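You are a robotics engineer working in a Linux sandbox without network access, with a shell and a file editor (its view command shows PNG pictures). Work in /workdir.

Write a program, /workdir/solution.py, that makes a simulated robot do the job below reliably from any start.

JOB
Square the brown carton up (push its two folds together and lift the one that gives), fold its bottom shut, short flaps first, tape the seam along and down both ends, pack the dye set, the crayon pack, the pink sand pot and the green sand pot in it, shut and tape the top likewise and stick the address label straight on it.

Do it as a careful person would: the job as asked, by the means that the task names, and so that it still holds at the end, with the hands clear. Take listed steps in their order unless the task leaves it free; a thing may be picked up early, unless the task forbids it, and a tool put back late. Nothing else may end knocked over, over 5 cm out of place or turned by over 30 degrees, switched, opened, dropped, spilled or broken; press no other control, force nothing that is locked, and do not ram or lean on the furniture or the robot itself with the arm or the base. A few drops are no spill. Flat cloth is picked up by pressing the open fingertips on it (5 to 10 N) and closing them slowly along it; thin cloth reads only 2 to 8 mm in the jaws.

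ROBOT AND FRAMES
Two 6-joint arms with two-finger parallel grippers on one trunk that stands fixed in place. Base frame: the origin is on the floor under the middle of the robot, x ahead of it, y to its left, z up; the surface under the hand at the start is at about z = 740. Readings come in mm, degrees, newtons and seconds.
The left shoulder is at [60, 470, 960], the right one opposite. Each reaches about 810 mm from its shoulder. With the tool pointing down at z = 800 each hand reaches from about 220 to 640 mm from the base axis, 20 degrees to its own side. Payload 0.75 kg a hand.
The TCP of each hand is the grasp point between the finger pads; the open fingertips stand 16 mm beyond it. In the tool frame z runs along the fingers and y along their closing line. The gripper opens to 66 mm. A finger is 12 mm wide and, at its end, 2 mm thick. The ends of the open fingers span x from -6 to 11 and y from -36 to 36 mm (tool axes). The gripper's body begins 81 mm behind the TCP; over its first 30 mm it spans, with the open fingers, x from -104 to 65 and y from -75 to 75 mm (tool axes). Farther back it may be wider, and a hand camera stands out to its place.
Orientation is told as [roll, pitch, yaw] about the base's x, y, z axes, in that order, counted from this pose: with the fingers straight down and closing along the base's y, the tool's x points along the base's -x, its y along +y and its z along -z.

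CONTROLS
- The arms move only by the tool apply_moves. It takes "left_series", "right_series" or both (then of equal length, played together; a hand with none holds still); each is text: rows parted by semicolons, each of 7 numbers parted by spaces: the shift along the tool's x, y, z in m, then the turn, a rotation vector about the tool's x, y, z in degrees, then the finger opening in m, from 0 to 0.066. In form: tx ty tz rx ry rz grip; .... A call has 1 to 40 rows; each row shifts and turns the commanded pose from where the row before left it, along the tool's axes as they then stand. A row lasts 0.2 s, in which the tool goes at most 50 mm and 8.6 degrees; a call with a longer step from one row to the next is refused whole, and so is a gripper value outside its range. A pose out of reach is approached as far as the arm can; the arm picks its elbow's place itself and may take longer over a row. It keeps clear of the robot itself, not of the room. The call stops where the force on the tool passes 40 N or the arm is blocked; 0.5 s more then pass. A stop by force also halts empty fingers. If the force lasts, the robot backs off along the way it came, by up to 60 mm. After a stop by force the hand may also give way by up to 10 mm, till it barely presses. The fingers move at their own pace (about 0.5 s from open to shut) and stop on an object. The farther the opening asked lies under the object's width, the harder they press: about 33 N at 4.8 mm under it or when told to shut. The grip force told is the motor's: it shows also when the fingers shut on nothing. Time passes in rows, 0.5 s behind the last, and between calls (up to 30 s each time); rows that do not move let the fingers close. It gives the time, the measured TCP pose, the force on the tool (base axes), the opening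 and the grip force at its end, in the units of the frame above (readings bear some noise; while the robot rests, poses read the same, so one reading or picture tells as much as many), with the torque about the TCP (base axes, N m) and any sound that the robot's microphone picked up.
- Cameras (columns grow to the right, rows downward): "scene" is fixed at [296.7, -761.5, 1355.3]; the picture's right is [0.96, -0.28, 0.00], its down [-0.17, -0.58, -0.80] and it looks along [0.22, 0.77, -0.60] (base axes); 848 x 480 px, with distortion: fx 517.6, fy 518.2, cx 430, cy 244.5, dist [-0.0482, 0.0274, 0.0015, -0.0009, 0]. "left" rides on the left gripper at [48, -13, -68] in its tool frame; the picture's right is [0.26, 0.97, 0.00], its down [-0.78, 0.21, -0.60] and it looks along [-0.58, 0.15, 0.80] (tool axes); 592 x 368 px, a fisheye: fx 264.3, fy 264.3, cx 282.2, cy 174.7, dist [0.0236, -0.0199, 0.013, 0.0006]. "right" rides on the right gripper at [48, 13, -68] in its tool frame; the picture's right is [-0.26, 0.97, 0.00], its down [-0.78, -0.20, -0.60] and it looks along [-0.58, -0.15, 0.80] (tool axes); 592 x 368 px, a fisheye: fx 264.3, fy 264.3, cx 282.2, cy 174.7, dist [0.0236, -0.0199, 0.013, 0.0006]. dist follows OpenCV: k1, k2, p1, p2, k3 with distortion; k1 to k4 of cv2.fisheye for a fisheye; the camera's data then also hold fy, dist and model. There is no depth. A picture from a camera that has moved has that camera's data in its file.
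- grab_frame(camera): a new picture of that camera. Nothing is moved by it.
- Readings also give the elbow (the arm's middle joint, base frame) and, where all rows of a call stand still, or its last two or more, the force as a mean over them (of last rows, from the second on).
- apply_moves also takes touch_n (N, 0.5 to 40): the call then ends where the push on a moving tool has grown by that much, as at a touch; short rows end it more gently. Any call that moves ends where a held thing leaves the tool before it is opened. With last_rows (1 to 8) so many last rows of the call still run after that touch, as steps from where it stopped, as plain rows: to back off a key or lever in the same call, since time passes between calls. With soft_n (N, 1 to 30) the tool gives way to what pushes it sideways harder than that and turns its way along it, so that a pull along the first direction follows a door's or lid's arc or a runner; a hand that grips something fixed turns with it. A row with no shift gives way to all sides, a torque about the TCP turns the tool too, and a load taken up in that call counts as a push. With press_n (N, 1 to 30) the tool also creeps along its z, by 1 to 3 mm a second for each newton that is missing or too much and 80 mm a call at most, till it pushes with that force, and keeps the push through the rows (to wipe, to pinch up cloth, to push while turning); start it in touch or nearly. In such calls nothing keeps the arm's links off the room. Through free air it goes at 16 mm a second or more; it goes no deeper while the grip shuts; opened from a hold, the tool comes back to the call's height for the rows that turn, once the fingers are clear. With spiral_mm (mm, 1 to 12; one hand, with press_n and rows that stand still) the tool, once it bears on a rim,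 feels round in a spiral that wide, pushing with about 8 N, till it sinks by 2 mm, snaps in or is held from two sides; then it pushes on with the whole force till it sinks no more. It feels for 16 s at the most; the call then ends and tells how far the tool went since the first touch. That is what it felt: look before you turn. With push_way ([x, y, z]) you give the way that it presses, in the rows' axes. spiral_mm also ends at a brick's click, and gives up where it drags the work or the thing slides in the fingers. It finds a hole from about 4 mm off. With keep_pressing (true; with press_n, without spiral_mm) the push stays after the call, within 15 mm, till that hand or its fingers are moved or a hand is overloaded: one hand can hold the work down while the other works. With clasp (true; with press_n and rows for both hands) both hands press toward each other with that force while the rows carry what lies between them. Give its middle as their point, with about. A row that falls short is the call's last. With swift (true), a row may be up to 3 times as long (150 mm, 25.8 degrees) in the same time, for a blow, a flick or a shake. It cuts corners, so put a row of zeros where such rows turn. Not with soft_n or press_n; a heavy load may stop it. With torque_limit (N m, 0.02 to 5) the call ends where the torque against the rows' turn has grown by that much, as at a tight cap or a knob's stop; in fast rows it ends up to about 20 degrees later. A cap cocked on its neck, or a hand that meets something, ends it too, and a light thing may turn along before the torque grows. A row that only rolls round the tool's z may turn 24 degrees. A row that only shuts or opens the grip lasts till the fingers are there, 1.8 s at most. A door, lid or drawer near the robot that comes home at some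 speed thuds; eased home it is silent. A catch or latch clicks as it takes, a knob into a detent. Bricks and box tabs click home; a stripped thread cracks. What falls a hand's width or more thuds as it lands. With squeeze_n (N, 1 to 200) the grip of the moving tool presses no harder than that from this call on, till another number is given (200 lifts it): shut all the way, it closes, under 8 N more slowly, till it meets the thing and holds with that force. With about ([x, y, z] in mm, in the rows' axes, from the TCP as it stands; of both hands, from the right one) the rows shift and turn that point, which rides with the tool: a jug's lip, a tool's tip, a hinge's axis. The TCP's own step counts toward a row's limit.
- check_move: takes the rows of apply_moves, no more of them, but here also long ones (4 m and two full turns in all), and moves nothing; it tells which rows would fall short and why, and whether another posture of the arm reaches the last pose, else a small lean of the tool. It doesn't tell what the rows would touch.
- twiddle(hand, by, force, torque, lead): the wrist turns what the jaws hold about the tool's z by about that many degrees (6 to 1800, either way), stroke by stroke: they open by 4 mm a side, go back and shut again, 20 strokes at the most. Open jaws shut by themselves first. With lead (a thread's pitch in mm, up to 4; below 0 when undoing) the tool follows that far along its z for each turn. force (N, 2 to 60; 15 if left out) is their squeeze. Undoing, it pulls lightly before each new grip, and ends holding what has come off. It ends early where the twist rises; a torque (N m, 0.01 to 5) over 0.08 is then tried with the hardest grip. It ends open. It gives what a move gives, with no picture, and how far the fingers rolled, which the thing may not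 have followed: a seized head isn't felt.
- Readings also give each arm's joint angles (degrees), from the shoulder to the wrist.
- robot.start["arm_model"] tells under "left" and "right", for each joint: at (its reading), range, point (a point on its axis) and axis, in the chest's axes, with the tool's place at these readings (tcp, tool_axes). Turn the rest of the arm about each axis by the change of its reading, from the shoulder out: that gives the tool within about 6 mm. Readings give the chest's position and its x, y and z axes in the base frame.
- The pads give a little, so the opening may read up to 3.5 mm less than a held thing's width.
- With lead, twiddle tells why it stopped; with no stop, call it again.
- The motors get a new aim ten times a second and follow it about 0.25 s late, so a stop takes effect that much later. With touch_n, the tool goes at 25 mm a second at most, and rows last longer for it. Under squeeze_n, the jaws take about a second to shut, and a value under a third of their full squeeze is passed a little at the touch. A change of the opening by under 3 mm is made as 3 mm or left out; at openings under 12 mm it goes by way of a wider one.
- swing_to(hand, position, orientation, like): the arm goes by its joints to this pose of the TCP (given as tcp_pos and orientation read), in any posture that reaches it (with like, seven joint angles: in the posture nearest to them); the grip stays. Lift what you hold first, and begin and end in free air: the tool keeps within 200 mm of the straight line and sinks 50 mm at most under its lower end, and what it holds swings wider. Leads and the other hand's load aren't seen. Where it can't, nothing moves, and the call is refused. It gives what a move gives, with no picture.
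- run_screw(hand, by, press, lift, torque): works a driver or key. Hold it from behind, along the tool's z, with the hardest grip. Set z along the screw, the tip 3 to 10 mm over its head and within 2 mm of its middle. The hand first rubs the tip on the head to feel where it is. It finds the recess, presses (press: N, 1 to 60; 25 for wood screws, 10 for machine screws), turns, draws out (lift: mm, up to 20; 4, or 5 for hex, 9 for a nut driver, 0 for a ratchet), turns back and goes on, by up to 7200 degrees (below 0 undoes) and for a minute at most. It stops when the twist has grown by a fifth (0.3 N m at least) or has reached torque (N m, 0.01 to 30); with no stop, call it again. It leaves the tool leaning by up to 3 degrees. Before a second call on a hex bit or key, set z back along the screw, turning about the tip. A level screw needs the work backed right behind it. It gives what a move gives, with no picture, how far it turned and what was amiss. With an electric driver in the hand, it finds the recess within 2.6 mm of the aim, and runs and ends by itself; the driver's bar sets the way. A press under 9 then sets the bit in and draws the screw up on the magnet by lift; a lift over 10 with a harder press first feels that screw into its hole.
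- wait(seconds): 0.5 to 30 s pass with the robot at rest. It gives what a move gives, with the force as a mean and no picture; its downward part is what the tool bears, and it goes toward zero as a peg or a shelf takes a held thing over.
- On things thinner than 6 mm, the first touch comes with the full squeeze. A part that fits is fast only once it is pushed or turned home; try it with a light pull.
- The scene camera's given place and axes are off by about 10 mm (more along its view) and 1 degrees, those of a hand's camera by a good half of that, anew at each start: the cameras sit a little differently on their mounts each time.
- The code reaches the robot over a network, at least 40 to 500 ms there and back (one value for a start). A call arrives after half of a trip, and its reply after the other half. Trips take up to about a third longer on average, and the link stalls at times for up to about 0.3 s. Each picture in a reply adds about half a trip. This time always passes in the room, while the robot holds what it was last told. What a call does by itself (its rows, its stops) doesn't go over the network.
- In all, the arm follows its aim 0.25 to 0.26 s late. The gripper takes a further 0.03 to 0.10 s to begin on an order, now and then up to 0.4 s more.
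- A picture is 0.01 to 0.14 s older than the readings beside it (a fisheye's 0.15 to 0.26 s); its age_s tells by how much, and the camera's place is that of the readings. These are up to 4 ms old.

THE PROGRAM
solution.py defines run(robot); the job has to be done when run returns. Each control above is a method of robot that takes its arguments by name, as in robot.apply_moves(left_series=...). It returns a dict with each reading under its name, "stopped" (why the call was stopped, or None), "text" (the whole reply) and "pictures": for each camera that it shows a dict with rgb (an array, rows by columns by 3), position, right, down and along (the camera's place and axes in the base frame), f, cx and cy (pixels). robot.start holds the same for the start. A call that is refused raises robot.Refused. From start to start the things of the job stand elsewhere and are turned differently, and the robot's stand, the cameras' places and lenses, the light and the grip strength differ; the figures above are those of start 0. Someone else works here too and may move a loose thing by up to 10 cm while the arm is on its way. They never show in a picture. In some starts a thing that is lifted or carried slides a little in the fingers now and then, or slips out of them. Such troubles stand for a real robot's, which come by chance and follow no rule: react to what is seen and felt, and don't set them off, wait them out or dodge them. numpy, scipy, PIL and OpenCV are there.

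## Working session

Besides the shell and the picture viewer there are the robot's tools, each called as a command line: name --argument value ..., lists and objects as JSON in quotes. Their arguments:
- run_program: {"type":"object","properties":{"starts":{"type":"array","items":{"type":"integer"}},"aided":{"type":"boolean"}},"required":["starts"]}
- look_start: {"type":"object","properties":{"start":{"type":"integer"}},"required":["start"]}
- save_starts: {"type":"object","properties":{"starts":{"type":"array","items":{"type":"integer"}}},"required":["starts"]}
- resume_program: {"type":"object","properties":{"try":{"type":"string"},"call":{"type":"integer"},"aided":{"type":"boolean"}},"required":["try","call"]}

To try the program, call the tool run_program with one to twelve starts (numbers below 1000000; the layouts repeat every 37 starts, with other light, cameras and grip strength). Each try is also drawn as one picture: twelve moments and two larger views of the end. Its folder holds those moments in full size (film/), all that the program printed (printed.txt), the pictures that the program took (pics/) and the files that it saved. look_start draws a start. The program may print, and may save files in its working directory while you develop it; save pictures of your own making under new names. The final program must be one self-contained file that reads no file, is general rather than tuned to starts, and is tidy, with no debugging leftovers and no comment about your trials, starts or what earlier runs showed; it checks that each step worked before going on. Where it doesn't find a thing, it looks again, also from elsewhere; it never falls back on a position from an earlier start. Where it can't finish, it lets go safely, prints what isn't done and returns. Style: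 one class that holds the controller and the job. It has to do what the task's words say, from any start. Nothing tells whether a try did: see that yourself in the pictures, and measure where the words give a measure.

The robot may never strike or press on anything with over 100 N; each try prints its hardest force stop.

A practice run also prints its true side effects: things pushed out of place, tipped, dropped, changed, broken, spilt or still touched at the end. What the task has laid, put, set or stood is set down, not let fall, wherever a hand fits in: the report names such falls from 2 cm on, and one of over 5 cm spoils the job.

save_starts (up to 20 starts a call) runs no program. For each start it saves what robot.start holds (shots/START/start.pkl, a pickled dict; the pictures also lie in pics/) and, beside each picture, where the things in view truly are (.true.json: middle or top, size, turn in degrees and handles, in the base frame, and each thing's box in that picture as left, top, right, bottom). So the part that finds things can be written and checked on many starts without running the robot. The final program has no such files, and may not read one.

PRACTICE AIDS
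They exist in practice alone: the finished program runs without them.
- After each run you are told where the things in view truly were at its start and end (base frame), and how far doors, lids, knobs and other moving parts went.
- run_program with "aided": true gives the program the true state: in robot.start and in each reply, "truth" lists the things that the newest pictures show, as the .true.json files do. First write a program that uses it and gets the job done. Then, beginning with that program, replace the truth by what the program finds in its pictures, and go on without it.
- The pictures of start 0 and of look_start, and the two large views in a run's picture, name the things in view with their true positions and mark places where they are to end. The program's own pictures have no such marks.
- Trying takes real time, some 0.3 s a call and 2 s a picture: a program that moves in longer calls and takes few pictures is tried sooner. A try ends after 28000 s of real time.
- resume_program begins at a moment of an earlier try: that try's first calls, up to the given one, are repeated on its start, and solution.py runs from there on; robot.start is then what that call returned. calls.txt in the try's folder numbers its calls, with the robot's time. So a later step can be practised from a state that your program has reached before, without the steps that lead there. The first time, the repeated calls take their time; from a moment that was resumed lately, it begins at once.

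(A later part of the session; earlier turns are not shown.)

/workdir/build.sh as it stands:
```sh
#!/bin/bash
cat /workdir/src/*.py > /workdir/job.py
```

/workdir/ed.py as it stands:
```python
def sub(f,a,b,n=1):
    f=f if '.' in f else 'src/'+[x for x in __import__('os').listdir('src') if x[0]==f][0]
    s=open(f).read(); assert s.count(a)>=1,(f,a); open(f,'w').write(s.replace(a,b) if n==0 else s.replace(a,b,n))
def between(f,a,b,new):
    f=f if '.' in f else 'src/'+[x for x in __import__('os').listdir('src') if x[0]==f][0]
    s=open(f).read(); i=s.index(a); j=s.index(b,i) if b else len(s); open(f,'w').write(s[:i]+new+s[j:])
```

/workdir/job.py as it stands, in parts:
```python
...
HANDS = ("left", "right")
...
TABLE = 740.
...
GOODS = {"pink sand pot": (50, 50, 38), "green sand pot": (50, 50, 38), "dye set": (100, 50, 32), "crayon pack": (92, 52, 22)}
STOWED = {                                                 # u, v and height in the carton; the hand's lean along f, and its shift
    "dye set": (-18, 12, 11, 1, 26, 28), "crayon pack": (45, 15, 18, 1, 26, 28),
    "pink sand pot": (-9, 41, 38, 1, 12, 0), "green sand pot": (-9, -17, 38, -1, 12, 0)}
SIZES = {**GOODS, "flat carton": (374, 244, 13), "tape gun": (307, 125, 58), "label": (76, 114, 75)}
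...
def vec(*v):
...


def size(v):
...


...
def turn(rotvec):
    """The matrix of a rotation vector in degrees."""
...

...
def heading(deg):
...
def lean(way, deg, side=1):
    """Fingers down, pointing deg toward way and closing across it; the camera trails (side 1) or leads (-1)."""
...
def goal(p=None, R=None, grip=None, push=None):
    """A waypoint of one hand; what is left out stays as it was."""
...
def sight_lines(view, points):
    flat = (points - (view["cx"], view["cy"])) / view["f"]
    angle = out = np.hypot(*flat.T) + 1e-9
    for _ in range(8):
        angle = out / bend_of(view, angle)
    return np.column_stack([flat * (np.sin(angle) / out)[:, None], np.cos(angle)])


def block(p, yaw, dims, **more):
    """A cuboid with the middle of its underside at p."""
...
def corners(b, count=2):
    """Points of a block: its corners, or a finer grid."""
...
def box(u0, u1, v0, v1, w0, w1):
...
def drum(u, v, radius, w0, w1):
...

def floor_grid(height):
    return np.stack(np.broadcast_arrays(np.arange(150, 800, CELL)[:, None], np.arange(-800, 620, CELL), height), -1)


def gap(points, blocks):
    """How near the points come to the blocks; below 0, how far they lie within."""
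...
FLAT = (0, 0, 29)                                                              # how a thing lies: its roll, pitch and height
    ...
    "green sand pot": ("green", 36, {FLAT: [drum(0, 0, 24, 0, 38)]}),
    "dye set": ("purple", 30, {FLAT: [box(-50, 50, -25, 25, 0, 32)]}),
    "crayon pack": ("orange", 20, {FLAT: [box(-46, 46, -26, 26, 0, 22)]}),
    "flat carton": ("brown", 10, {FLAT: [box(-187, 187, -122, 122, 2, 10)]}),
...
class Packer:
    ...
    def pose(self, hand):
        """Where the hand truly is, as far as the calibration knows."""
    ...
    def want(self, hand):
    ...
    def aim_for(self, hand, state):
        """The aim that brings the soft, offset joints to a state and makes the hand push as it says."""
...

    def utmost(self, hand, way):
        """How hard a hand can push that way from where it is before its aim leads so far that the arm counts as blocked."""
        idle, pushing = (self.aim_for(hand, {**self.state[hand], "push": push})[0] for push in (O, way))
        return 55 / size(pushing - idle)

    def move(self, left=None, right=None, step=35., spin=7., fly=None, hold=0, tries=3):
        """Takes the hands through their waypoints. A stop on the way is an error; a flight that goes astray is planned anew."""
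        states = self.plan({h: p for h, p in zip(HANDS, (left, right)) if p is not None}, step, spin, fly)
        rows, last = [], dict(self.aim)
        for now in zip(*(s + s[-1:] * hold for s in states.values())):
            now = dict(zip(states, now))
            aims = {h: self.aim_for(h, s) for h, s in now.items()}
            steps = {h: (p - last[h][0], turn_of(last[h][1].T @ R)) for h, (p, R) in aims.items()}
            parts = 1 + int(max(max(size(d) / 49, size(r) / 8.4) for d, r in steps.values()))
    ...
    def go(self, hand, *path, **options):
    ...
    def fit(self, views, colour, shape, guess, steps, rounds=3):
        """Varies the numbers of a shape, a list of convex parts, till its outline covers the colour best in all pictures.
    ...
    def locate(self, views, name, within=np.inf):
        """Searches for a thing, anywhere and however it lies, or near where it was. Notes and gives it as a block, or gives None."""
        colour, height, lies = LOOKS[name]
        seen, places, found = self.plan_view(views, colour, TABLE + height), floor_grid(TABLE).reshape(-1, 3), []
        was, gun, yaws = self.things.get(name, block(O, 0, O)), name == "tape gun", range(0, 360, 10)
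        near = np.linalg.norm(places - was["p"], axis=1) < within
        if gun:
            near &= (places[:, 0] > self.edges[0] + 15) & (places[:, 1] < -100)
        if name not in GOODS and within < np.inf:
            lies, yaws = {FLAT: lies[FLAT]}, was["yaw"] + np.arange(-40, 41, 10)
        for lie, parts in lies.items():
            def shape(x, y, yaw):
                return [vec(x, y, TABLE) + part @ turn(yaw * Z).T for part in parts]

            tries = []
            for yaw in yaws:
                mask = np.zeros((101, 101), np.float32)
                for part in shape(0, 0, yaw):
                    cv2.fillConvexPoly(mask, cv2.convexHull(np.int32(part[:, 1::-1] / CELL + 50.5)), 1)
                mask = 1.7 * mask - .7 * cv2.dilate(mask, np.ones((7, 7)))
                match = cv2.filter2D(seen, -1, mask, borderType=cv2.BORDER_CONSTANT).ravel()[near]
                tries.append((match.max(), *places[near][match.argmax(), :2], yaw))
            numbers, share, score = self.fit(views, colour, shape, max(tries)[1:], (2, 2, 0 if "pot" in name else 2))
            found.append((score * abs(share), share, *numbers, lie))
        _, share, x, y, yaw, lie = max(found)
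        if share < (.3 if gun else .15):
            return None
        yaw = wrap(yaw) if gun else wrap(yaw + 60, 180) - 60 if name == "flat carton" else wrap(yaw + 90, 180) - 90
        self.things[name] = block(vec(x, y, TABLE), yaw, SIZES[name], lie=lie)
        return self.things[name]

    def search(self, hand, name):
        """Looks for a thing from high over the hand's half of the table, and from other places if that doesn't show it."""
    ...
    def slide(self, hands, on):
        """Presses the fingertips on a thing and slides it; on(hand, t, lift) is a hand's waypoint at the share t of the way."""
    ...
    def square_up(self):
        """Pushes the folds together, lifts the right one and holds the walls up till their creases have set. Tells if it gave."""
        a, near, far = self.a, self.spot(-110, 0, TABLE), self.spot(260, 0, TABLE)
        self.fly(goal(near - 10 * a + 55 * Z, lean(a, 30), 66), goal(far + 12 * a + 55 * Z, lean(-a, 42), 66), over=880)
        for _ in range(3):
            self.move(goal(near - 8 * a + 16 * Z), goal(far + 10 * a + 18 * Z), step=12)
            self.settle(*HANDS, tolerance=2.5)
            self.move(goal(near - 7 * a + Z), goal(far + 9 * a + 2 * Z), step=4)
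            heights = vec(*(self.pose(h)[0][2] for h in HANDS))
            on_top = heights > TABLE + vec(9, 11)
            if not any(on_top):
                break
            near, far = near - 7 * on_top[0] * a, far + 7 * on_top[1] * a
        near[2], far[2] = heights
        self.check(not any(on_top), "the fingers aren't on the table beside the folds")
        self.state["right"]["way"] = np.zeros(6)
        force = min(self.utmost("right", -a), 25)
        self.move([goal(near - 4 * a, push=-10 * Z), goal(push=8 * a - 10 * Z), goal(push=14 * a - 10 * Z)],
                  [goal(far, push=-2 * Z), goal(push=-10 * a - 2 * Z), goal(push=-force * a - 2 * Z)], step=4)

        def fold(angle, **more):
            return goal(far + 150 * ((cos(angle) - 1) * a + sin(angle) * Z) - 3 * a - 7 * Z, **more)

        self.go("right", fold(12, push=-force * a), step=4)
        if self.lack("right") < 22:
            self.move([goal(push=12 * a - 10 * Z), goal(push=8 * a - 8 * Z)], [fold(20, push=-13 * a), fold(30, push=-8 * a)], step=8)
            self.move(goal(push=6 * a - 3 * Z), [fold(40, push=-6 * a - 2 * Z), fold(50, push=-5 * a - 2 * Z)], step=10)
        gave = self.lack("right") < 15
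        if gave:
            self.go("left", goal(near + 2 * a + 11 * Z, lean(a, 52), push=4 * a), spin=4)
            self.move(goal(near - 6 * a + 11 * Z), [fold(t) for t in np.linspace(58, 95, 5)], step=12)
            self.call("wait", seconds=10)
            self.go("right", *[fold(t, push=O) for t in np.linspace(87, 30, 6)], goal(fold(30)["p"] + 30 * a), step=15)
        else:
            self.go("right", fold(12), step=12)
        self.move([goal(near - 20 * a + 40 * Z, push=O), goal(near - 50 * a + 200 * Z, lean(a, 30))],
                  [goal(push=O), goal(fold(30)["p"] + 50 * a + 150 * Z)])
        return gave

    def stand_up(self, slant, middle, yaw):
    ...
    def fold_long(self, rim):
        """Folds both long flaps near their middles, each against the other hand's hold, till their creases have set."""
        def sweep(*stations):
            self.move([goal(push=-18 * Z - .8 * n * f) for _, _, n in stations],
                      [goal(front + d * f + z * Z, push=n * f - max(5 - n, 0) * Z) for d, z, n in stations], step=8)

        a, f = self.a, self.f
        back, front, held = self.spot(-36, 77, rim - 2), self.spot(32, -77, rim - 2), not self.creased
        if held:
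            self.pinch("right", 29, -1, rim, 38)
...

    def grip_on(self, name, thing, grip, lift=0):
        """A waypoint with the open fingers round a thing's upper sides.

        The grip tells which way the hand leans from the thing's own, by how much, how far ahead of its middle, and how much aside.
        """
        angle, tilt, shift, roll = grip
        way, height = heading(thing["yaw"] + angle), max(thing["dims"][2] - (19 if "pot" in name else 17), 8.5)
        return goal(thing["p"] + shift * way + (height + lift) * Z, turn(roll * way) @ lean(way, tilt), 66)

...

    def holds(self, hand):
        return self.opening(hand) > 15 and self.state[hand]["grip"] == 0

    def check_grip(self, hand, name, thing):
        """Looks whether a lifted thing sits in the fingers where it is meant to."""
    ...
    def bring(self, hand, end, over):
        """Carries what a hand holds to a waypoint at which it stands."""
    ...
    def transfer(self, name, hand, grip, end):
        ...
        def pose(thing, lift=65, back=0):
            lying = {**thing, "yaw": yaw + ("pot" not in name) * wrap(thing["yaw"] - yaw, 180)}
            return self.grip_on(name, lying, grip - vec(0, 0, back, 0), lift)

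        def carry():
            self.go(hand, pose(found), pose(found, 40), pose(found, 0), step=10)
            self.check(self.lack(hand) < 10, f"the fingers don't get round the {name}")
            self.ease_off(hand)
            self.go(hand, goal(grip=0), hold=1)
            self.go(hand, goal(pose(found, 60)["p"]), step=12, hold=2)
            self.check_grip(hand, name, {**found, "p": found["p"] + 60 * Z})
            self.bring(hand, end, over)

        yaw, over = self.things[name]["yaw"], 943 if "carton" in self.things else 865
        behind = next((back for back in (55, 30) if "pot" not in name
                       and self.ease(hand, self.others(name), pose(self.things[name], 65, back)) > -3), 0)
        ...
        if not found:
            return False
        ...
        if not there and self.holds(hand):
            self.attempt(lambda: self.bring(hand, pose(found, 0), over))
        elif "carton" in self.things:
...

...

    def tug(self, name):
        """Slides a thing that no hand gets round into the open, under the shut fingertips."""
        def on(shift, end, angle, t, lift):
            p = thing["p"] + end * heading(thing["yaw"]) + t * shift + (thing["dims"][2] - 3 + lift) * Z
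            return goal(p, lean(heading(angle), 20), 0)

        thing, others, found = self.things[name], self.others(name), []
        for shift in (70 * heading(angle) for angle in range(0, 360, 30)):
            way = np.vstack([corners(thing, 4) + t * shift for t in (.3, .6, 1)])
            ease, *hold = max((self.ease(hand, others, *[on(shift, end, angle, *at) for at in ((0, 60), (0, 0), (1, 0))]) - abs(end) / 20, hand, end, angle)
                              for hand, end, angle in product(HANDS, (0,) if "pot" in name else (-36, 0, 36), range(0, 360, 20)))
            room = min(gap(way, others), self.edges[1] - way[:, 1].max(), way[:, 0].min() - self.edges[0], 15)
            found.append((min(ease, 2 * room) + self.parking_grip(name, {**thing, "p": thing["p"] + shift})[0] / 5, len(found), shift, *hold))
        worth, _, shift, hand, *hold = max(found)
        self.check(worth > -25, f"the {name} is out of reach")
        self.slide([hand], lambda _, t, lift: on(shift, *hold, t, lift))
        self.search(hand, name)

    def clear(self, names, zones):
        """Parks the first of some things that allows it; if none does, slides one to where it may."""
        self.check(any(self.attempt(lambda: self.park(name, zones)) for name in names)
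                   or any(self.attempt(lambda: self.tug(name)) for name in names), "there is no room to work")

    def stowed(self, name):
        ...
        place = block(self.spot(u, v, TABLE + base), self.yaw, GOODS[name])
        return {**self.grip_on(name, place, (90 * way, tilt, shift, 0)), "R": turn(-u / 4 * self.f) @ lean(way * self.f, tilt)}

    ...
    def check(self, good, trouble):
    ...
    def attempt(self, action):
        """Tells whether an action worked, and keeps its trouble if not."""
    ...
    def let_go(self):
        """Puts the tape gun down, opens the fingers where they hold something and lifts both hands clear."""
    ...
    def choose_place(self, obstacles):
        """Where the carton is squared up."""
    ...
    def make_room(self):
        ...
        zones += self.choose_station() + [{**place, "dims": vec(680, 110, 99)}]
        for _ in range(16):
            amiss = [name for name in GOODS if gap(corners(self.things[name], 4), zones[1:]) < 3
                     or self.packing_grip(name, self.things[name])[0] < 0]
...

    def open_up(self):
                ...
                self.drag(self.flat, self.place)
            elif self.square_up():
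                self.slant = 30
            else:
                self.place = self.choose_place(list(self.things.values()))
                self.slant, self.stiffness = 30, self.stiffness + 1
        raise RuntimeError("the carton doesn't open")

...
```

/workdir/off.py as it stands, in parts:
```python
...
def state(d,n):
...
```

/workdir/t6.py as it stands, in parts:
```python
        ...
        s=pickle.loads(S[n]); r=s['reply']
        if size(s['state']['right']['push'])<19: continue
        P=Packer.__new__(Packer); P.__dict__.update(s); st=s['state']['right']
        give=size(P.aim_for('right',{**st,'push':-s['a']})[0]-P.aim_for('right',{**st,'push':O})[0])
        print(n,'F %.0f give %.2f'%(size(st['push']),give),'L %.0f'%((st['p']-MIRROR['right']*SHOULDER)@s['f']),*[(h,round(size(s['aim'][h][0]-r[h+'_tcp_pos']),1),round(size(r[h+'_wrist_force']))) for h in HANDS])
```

View /workdir/v/a.png

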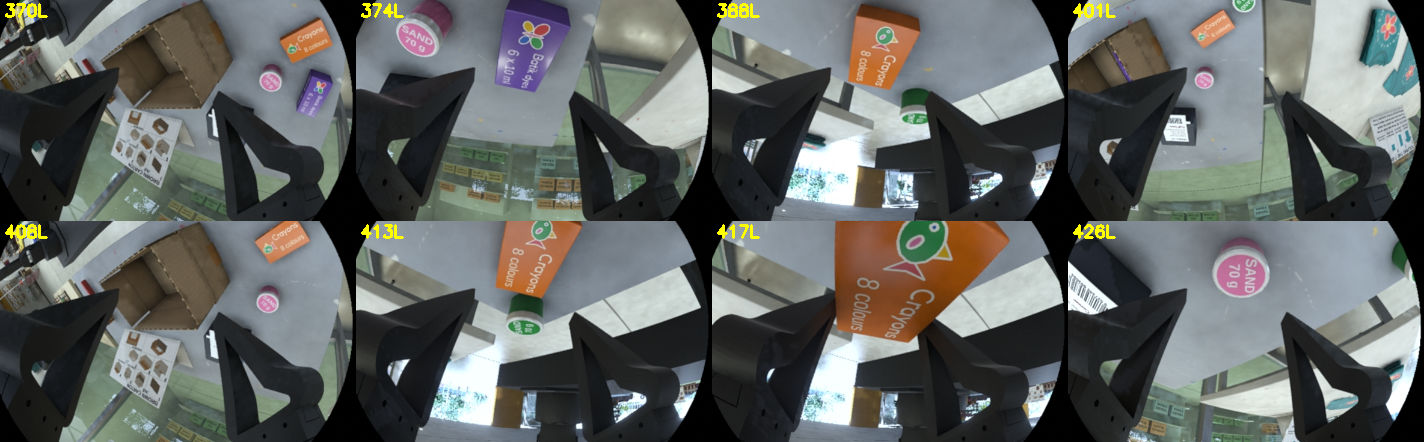

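```bash
cd /workdir; export OMP_NUM_THREADS=1; python3 - <<'E'
from ed import *
# C: measured lead
between('d','    def utmost','    def move(self, left','''    def utmost(self, hand, way):
        """How hard a hand can push that way on what it bears on: if its aim leads much farther, the arm counts as blocked."""
        idle, pushing = (self.aim_for(hand, {**self.state[hand], "push": push})[0] for push in (O, way))
        lead = size(self.aim[hand][0] - self.reply[hand + "_tcp_pos"])
        return self.state[hand]["push"] @ way + (49 - lead) / size(pushing - idle)

''')
sub('g','creases have set. Tells if it gave."""','creases have set."""')
sub('g','''        force = min(self.utmost("right", -a), 25)
''','')
sub('g','goal(push=-force * a - 2 * Z)], step=4)','goal(push=-17 * a - 2 * Z)], step=4)')
sub('g','''        self.go("right", fold(12, push=-force * a), step=4)''','''        force = min(self.utmost("right", -a), 25)
        self.go("right", goal(push=-force * a - 2 * Z), fold(12, push=-force * a), step=4)''')
sub('g','        return gave\n','        self.check(gave, "the fold doesn\'t give")\n')
sub('j','''            elif self.square_up():
                self.slant = 30
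            else:
                self.place = self.choose_place(list(self.things.values()))
                self.slant, self.stiffness = 30, self.stiffness + 1
''','''                continue
            if not self.attempt(self.square_up):
                self.let_go()
                self.place = self.choose_place(self.others())
                self.stiffness += 1
            self.slant = 30
''')
# A: lies of the boxes
sub('b','''def floor_grid''','''def box_lies(length, width, height):
    """A box lying flat, on its edge and on its end."""
    lies = {FLAT: (length, width, height), "on edge": (length, height, width), "on end": (width, height, length)}
    return {lie: [corners(block(O, 0, dims))] for lie, dims in lies.items()}


def floor_grid''')
sub('b','{FLAT: [box(-50, 50, -25, 25, 0, 32)]}','box_lies(*GOODS["dye set"])')
sub('b','{FLAT: [box(-46, 46, -26, 26, 0, 22)]}','box_lies(*GOODS["crayon pack"])')
sub('f','''        if name not in GOODS and within < np.inf:
            lies, yaws = {FLAT: lies[FLAT]}, was["yaw"] + np.arange(-40, 41, 10)
''','''        if within < np.inf:
            lies, yaws = {FLAT: lies[FLAT]}, yaws if name in GOODS else was["yaw"] + np.arange(-40, 41, 10)
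''')
sub('f','''            found.append((score * abs(share), share, *numbers, lie))
        _, share, x, y, yaw, lie = max(found)
''','''            found.append((score * abs(share), share, *numbers, lie))
        _, share, x, y, yaw, lie = max(found, key=lambda fit: fit[0])
''')
sub('f','''        self.things[name] = block(vec(x, y, TABLE), yaw, SIZES[name], lie=lie)''','''        dims = SIZES[name] if gun or lie == FLAT else np.ptp(lies[lie][0], axis=0)
        self.things[name] = block(vec(x, y, TABLE), yaw, dims, lie=lie)''')
between('i','    def grip_on','    def holds','''    def overhung(self, name):
        """What stands round a thing, with the free room under the label's overhanging end."""
        label = self.things["label"]
        return self.others(name, "label") + [block(label["p"] + 55 * Z, label["yaw"], (*label["dims"][:2], 20))]

    def grip_on(self, name, thing, grip, lift=0):
        """A waypoint with the open fingers round a thing's upper sides.

        The grip tells which way the hand leans from the thing's own, by how much, how far ahead of its middle, how much aside,
        and how far it draws back before it rises.
        """
        angle, tilt, shift, roll, draw = grip
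        way, height = heading(thing["yaw"] + angle), max(thing["dims"][2] - (19 if "pot" in name else 17), 8.5)
        return goal(thing["p"] + (shift - draw * (lift > 0)) * way + (height + lift) * Z, turn(roll * way) @ lean(way, tilt), 66)

    def best_grip(self, name, thing, obstacles, *choices):
        """The ease, the hand and the grip of the best way to take a thing, among the given tilts, shifts, rolls and draws."""
        def worth(hand, angle, tilt, shift, roll, draw):
            if tipped or gap(rim - draw * heading(thing["yaw"] + angle), [self.things["label"]]) < 0:
                return -99
            ease = self.ease(hand, obstacles, *[self.grip_on(name, thing, (angle, tilt, shift, roll, draw), lift) for lift in (0, 65)])
            return ease - (abs(tilt - 20) + 2 * abs(shift) * (len(choices[1]) > 1) + 8 * abs(roll) + draw) / 20 - 3 * (hand == "right")

        tipped = thing["dims"][2] > GOODS[name][2]
        rim = thing["p"] + drum(0, 0, 25, 0, 1) if "pot" in name else corners(thing, 5)
        return max((worth(hand, *grip), hand, grip)
                   for hand, grip in product(HANDS, product(range(0, 360, 20 if "pot" in name else 180), *choices)))

    def packing_grip(self, name, thing):
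        gone = list(STOWED)[:list(STOWED).index(name) + 1]
        return self.best_grip(name, thing, self.others(*gone) + [self.open_carton], STOWED[name][4:5], STOWED[name][5:], (0,), (0,))

    def parking_grip(self, name, thing):
        more = [(0,), (0,)] if "pot" in name else [(-36, -20, 0, 20, 36), (-14, 0, 14)]
        best = self.best_grip(name, thing, self.others(name), (8, 18, 28, 40), *more, (0,))
        if gap(corners(thing, 5), [self.things["label"]]) < 12:
            best = max(best, self.best_grip(name, thing, self.overhung(name), (28, 40, 50), *more, (45,)))
        return best

''')
sub('i','grip - vec(0, 0, back, 0), lift)','grip - vec(0, 0, back, 0, 0), lift)')
sub('i','pose(found), pose(found, 40), pose(found, 0), step=10)','pose(found), pose(found, 5), pose(found, 0), step=10)')
sub('i','''            self.go(hand, goal(pose(found, 60)["p"]), step=12, hold=2)
            self.check_grip(hand, name, {**found, "p": found["p"] + 60 * Z})''','''            self.go(hand, *[goal(pose(found, lift)["p"]) for lift in (12, 60)], step=12, hold=2)
            self.check_grip(hand, name, {**found, "p": found["p"] + self.want(hand) - pose(found, 0)["p"]})''')
sub('i','self.bring(hand, pose(found, 0), over))','self.bring(hand, pose(found, .5), over))')
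sub('i','(90 * way, tilt, shift, 0))','(90 * way, tilt, shift, 0, 0))')
sub('i','        for _ in range(8):\n            ease, hand, grip = self.packing_grip','        for _ in range(16):\n            ease, hand, grip = self.packing_grip')
between('i','    def tug','    def clear','''    def tug(self, name):
        """Slides a thing that no hand gets round into the open, under the shut fingertips. One that stands on edge is laid flat so."""
        def on(shift, end, angle, tilt, t, lift):
            R = lean(heading(angle), tilt)
            return goal(thing["p"] + end * heading(thing["yaw"]) + t * shift + (thing["dims"][2] - 3) * Z + lift * R[:, 2] / R[2, 2], R, 0)

        thing, others, found = self.things[name], self.overhung(name), []
        swings = (-110, -90, -70, 70, 90, 110) if thing["dims"][2] > GOODS[name][2] else range(0, 360, 30)
        ends = (0,) if thing["dims"][0] < 60 else (-30, 0, 30)
        for shift in (70 * heading(thing["yaw"] + swing) for swing in swings):
            way = np.vstack([corners(thing, 4) + t * shift for t in (.3, .6, 1)])
            ease, hand, *hold = max((self.ease(hand, others, *[on(shift, *hold, *at) for at in ((0, 60), (0, 0), (1, 0))])
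                                     - (abs(hold[0]) + hold[2]) / 20, hand, *hold)
                                    for hand, *hold in product(HANDS, ends, range(0, 360, 20), (20, 40)))
            room = min(gap(way, others), self.edges[1] - way[:, 1].max(), way[:, 0].min() - self.edges[0], 15)
            after = self.parking_grip(name, block(thing["p"] + shift, thing["yaw"], GOODS[name]))[0]
            found.append((min(ease, 2 * room) + after / 5, len(found), shift, hand, *hold))
        worth, _, shift, hand, *hold = max(found)
        self.check(worth > -25, f"the {name} is out of reach")
        self.slide([hand], lambda _, t, lift: on(shift, *hold, t, lift))
        self.search(hand, name)

''')
E
bash build.sh; sed -n '/    def open_up/,/def find_standing/p' job.py; cat sweep.py | head -30; cat t3.py
```

```text
    def open_up(self):
        """Slides the flat carton to its place, opens it and stands it up."""
        self.set_carton(self.flat["p"] - 75 * heading(self.flat["yaw"]), self.flat["yaw"])
        for _ in range(12):
            self.slant = self.find_carton("lying", self.slant)
            self.flat = {**self.flat, "p": self.spot(75, 0, TABLE), "yaw": self.yaw}
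            if self.slant > 20:
                self.stand_up(self.slant, np.minimum(self.station, 385) + 120 * heading(SEAM), SEAM)
                return
            if size(self.flat["p"] - self.place["p"]) > 15 or abs(self.yaw - self.place["yaw"]) > 4:
                self.drag(self.flat, self.place)
                continue
            if not self.attempt(self.square_up):
                self.let_go()
                self.place = self.choose_place(self.others())
                self.stiffness += 1
            self.slant = 30
        raise RuntimeError("the carton doesn't open")

    def find_standing(self):
import sys,os; sys.path.insert(0,'/workdir')
from dry import *
from dev import *
from multiprocessing import Pool
import io,contextlib
def fresh():
    s=D(Mock('9')); s.W=set(); s.things={'tape gun':block(vec(440,-560,TABLE),10,SIZES['tape gun'],lie=FLAT)}; s.gun_home=s.things['tape gun']; return s
def tr(s,f):
    e=io.StringIO()
    try:
        with contextlib.redirect_stderr(e): f()
    except RuntimeError as x:
        import traceback; s.W.add('FAIL@'+[x.name for x in traceback.extract_tb(x.__traceback__) if x.name not in('move','go','fly','plan','arc','line','route','<dictcomp>')][-1]+str(x)[3:9])
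    if e.getvalue(): s.W.add('AIM')
def station(a):
    x,y,yaw=a; W=set()
    for side in('bottom','top'):
        for st in ('shut','tape'):
            s=fresh(); s.set_carton(vec(x,y),yaw); s.station=s.middle
            tr(s,lambda:getattr(s,st)(side)); W|={side[0]+':'+w for w in s.W}
    s=fresh(); s.set_carton(vec(x,y),yaw); tr(s,lambda:s.turn_over(s.middle)); W|=s.W
    return a,W
def flat(a):
    x,y,yaw=a; s=fresh(); s.set_carton(vec(x,y,0)-75*heading(yaw),yaw); tr(s,s.square_up); tr(s,lambda:s.find_carton('lying',45))
    tr(s,lambda:s.stand_up(45,vec(378,-5,0)+120*heading(-82),-82)); tr(s,lambda:s.find_carton('standing',45)); tr(s,lambda:s.lock_square(120))
    return a,s.W
if __name__=='__main__':
    R=Pool(2).map(eval(sys.argv[2]),eval(sys.argv[1])); common=set.intersection(*[w for _,w in R]); print('ALL',sorted(common))
    for a,W in R: print(a,'; '.join(sorted(W-common)).replace('HANDS NEAR','HN').replace('left','l').replace('right','r').replace('STRETCHED','STR').replace('find_carton','fc').replace('tape_half','th').replace('spin_carton','spin'))
import os,sys; os.environ['DRY']='1'
from sweep import *
def one(a):
    i,k=a; rg=np.random.default_rng(i*100+k)
    s=D(Mock(str(i))); s.W=set(); s.take_stock(); s.check=lambda g,t:(None if g or not('room' in t or 'no hand' in t) else Packer.check(s,g,t))
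    s.edges=s.edges+rg.choice([-5,0,5],2)
    for n in GOODS: s.things[n]['p']=s.things[n]['p']+vec(*rg.uniform(-4,4,2),0)
    if k:
        n=list(GOODS)[k%4]
        for _ in range(100):
            b={**s.things[n],'p':s.things[n]['p']+rg.uniform(30,100)*heading(rg.uniform(0,360))}; P=corners(b,4)
            if gap(P,s.others(n)+[s.flat])>15 and P[:,0].min()>s.edges[0]+5 and P[:,1].max()<s.edges[1]-5: s.things[n]=b; break
    s.pic=lambda c:0; s.transfer=lambda *a:True; s.fly=s.go=s.move=lambda *a,**k:None
    L=[]
    def slide(hands,on): L.append(on(hands[0],1,0)['p']-on(hands[0],0,0)['p'])
    def search(h,n): s.things[n]={**s.things[n],'p':s.things[n]['p']+L[-1]}; sys.stderr.write(f'{a} TUG {h} {n} {L[-1]}\n')
    s.slide,s.search=slide,search; o=io.StringIO(); r=''
    with contextlib.redirect_stdout(o):
        try:
            s.make_room(); s.set_carton(s.station-s.aside*heading(SEAM),SEAM); s.things['carton']=s.open_carton=s.outline(0,913,5); n1=o.getvalue().count('PARKED')
            for n in STOWED: s.pack(n)
        except Exception as e: r=repr(e)+' '+[l for l in ['']+o.getvalue().split('\n') if 'TROUBLE' in l or not l][-2 if o.getvalue().endswith('\n') else -1][:60]
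    return a,r,o.getvalue().count('PARKED')
if __name__=='__main__':
    R=Pool(2).map(one,list(product(eval(sys.argv[1]),eval(sys.argv[2]))),1)
    for a,r,n in R:
        if r: print(a,r,n)
    print(np.bincount([n for _,_,n in R]))
```

```bash
cd /workdir && ls && wc -l src/*.py job.py solution.py && diff <(cat src_098/*.py) <(cat src/*.py) | head -300
```

```text
__pycache__
build.sh
cal
crop.py
ctl.py
dev.py
devsol.py
dry.py
e1.py
ed.py
endm.py
final_091.py
final_091_plus_order.py
gun1.py
guntest.py
job.py
last.sh
lay
lay.py
lg
lg2
lib.py
m2.py
mklay.py
mm.py
mo.py
mont.py
off.py
ortho.py
ov.py
pics
plan.py
pm.py
runs
sc.py
shots
sm
solution.py
src
src_082
src_083
src_085
src_086
src_087
src_089
src_091
src_092
src_098
st
start0
steps.py
sweep.py
t.py
t2.py
t3.py
t4.py
t5.py
t6.py
t7.py
v
vis.py
why.py
xsq.py
    42 src/a_head.py
   209 src/b_geom.py
    17 src/c_init.py
   266 src/d_arm.py
    96 src/e_sight.py
   154 src/f_find.py
   234 src/g_carton.py
   231 src/h_tape.py
   309 src/i_pack.py
   171 src/j_job.py
  1729 job.py
  1700 solution.py
  5158 total
203a204,209
> def box_lies(length, width, height):
>     """A box lying flat, on its edge and on its end."""
>     lies = {FLAT: (length, width, height), "on edge": (length, height, width), "on end": (width, height, length)}
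>     return {lie: [corners(block(O, 0, dims))] for lie, dims in lies.items()}
> 
> 
240,241c246,247
<     "dye set": ("purple", 30, {FLAT: [box(-50, 50, -25, 25, 0, 32)]}),
<     "crayon pack": ("orange", 20, {FLAT: [box(-46, 46, -26, 26, 0, 22)]}),
---
>     "dye set": ("purple", 30, box_lies(*GOODS["dye set"])),
>     "crayon pack": ("orange", 20, box_lies(*GOODS["crayon pack"])),
404c410
<         """How hard a hand can push that way from where it is before its aim leads so far that the arm counts as blocked."""
---
>         """How hard a hand can push that way on what it bears on: if its aim leads much farther, the arm counts as blocked."""
406c412,413
<         return 55 / size(pushing - idle)
---
>         lead = size(self.aim[hand][0] - self.reply[hand + "_tcp_pos"])
>         return self.state[hand]["push"] @ way + (49 - lead) / size(pushing - idle)
704,705c711,712
<         if name not in GOODS and within < np.inf:
<             lies, yaws = {FLAT: lies[FLAT]}, was["yaw"] + np.arange(-40, 41, 10)
---
>         if within < np.inf:
>             lies, yaws = {FLAT: lies[FLAT]}, yaws if name in GOODS else was["yaw"] + np.arange(-40, 41, 10)
720c727
<         _, share, x, y, yaw, lie = max(found)
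---
>         _, share, x, y, yaw, lie = max(found, key=lambda fit: fit[0])
724c731,732
<         self.things[name] = block(vec(x, y, TABLE), yaw, SIZES[name], lie=lie)
---
>         dims = SIZES[name] if gun or lie == FLAT else np.ptp(lies[lie][0], axis=0)
>         self.things[name] = block(vec(x, y, TABLE), yaw, dims, lie=lie)
816c824
<         """Pushes the folds together, lifts the right one and holds the walls up till their creases have set. Tells if it gave."""
---
>         """Pushes the folds together, lifts the right one and holds the walls up till their creases have set."""
831d838
<         force = min(self.utmost("right", -a), 25)
833c840
<                   [goal(far, push=-2 * Z), goal(push=-10 * a - 2 * Z), goal(push=-force * a - 2 * Z)], step=4)
---
>                   [goal(far, push=-2 * Z), goal(push=-10 * a - 2 * Z), goal(push=-17 * a - 2 * Z)], step=4)
838c845,846
<         self.go("right", fold(12, push=-force * a), step=4)
---
>         force = min(self.utmost("right", -a), 25)
>         self.go("right", goal(push=-force * a - 2 * Z), fold(12, push=-force * a), step=4)
852c860
<         return gave
---
>         self.check(gave, "the fold doesn't give")
1280a1289,1293
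>     def overhung(self, name):
>         """What stands round a thing, with the free room under the label's overhanging end."""
>         label = self.things["label"]
>         return self.others(name, "label") + [block(label["p"] + 55 * Z, label["yaw"], (*label["dims"][:2], 20))]
> 
1284c1297,1298
<         The grip tells which way the hand leans from the thing's own, by how much, how far ahead of its middle, and how much aside.
---
>         The grip tells which way the hand leans from the thing's own, by how much, how far ahead of its middle, how much aside,
>         and how far it draws back before it rises.
1286c1300
<         angle, tilt, shift, roll = grip
---
>         angle, tilt, shift, roll, draw = grip
1288c1302
<         return goal(thing["p"] + shift * way + (height + lift) * Z, turn(roll * way) @ lean(way, tilt), 66)
---
>         return goal(thing["p"] + (shift - draw * (lift > 0)) * way + (height + lift) * Z, turn(roll * way) @ lean(way, tilt), 66)
1291,1293c1305,1314
<         """The ease, the hand and the grip of the best way to take a thing, among the given tilts, shifts and rolls."""
<         return max((self.ease(hand, obstacles, self.grip_on(name, thing, grip), self.grip_on(name, thing, grip, 65))
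<                     - (abs(grip[1] - 20) + 2 * abs(grip[2]) * (len(choices[1]) > 1) + 8 * abs(grip[3])) / 20 - 3 * (hand == "right"), hand, grip)
---
>         """The ease, the hand and the grip of the best way to take a thing, among the given tilts, shifts, rolls and draws."""
>         def worth(hand, angle, tilt, shift, roll, draw):
>             if tipped or gap(rim - draw * heading(thing["yaw"] + angle), [self.things["label"]]) < 0:
>                 return -99
>             ease = self.ease(hand, obstacles, *[self.grip_on(name, thing, (angle, tilt, shift, roll, draw), lift) for lift in (0, 65)])
>             return ease - (abs(tilt - 20) + 2 * abs(shift) * (len(choices[1]) > 1) + 8 * abs(roll) + draw) / 20 - 3 * (hand == "right")
> 
>         tipped = thing["dims"][2] > GOODS[name][2]
>         rim = thing["p"] + drum(0, 0, 25, 0, 1) if "pot" in name else corners(thing, 5)
>         return max((worth(hand, *grip), hand, grip)
1298c1319
<         return self.best_grip(name, thing, self.others(*gone) + [self.open_carton], STOWED[name][4:5], STOWED[name][5:], (0,))
---
>         return self.best_grip(name, thing, self.others(*gone) + [self.open_carton], STOWED[name][4:5], STOWED[name][5:], (0,), (0,))
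1302c1323,1326
<         return self.best_grip(name, thing, self.others(name), (8, 18, 28, 40), *more)
---
>         best = self.best_grip(name, thing, self.others(name), (8, 18, 28, 40), *more, (0,))
>         if gap(corners(thing, 5), [self.things["label"]]) < 12:
>             best = max(best, self.best_grip(name, thing, self.overhung(name), (28, 40, 50), *more, (45,)))
>         return best
1328c1352
<             return self.grip_on(name, lying, grip - vec(0, 0, back, 0), lift)
---
>             return self.grip_on(name, lying, grip - vec(0, 0, back, 0, 0), lift)
1331c1355
<             self.go(hand, pose(found), pose(found, 40), pose(found, 0), step=10)
---
>             self.go(hand, pose(found), pose(found, 5), pose(found, 0), step=10)
1335,1336c1359,1360
<             self.go(hand, goal(pose(found, 60)["p"]), step=12, hold=2)
<             self.check_grip(hand, name, {**found, "p": found["p"] + 60 * Z})
---
>             self.go(hand, *[goal(pose(found, lift)["p"]) for lift in (12, 60)], step=12, hold=2)
>             self.check_grip(hand, name, {**found, "p": found["p"] + self.want(hand) - pose(found, 0)["p"]})
1347c1371
<             self.attempt(lambda: self.bring(hand, pose(found, 0), over))
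---
>             self.attempt(lambda: self.bring(hand, pose(found, .5), over))
1383,1389c1407,1415
<         """Slides a thing that no hand gets round into the open, under the shut fingertips."""
<         def on(shift, end, angle, t, lift):
<             p = thing["p"] + end * heading(thing["yaw"]) + t * shift + (thing["dims"][2] - 3 + lift) * Z
<             return goal(p, lean(heading(angle), 20), 0)
< 
<         thing, others, found = self.things[name], self.others(name), []
<         for shift in (70 * heading(angle) for angle in range(0, 360, 30)):
---
>         """Slides a thing that no hand gets round into the open, under the shut fingertips. One that stands on edge is laid flat so."""
>         def on(shift, end, angle, tilt, t, lift):
>             R = lean(heading(angle), tilt)
>             return goal(thing["p"] + end * heading(thing["yaw"]) + t * shift + (thing["dims"][2] - 3) * Z + lift * R[:, 2] / R[2, 2], R, 0)
> 
>         thing, others, found = self.things[name], self.overhung(name), []
>         swings = (-110, -90, -70, 70, 90, 110) if thing["dims"][2] > GOODS[name][2] else range(0, 360, 30)
>         ends = (0,) if thing["dims"][0] < 60 else (-30, 0, 30)
>         for shift in (70 * heading(thing["yaw"] + swing) for swing in swings):
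1391,1392c1417,1419
<             ease, *hold = max((self.ease(hand, others, *[on(shift, end, angle, *at) for at in ((0, 60), (0, 0), (1, 0))]) - abs(end) / 20, hand, end, angle)
<                               for hand, end, angle in product(HANDS, (0,) if "pot" in name else (-36, 0, 36), range(0, 360, 20)))
---
>             ease, hand, *hold = max((self.ease(hand, others, *[on(shift, *hold, *at) for at in ((0, 60), (0, 0), (1, 0))])
>                                      - (abs(hold[0]) + hold[2]) / 20, hand, *hold)
>                                     for hand, *hold in product(HANDS, ends, range(0, 360, 20), (20, 40)))
1394c1421,1422
<             found.append((min(ease, 2 * room) + self.parking_grip(name, {**thing, "p": thing["p"] + shift})[0] / 5, len(found), shift, *hold))
---
>             after = self.parking_grip(name, block(thing["p"] + shift, thing["yaw"], GOODS[name]))[0]
>             found.append((min(ease, 2 * room) + after / 5, len(found), shift, hand, *hold))
1409c1437
<         return {**self.grip_on(name, place, (90 * way, tilt, shift, 0)), "R": turn(-u / 4 * self.f) @ lean(way * self.f, tilt)}
---
>         return {**self.grip_on(name, place, (90 * way, tilt, shift, 0, 0)), "R": turn(-u / 4 * self.f) @ lean(way * self.f, tilt)}
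1417c1445
<         for _ in range(8):
---
>         for _ in range(16):
1651,1655c1679,1684
<             elif self.square_up():
<                 self.slant = 30
<             else:
<                 self.place = self.choose_place(list(self.things.values()))
<                 self.slant, self.stiffness = 30, self.stiffness + 1
---
>                 continue
>             if not self.attempt(self.square_up):
>                 self.let_go()
>                 self.place = self.choose_place(self.others())
>                 self.stiffness += 1
>             self.slant = 30
```

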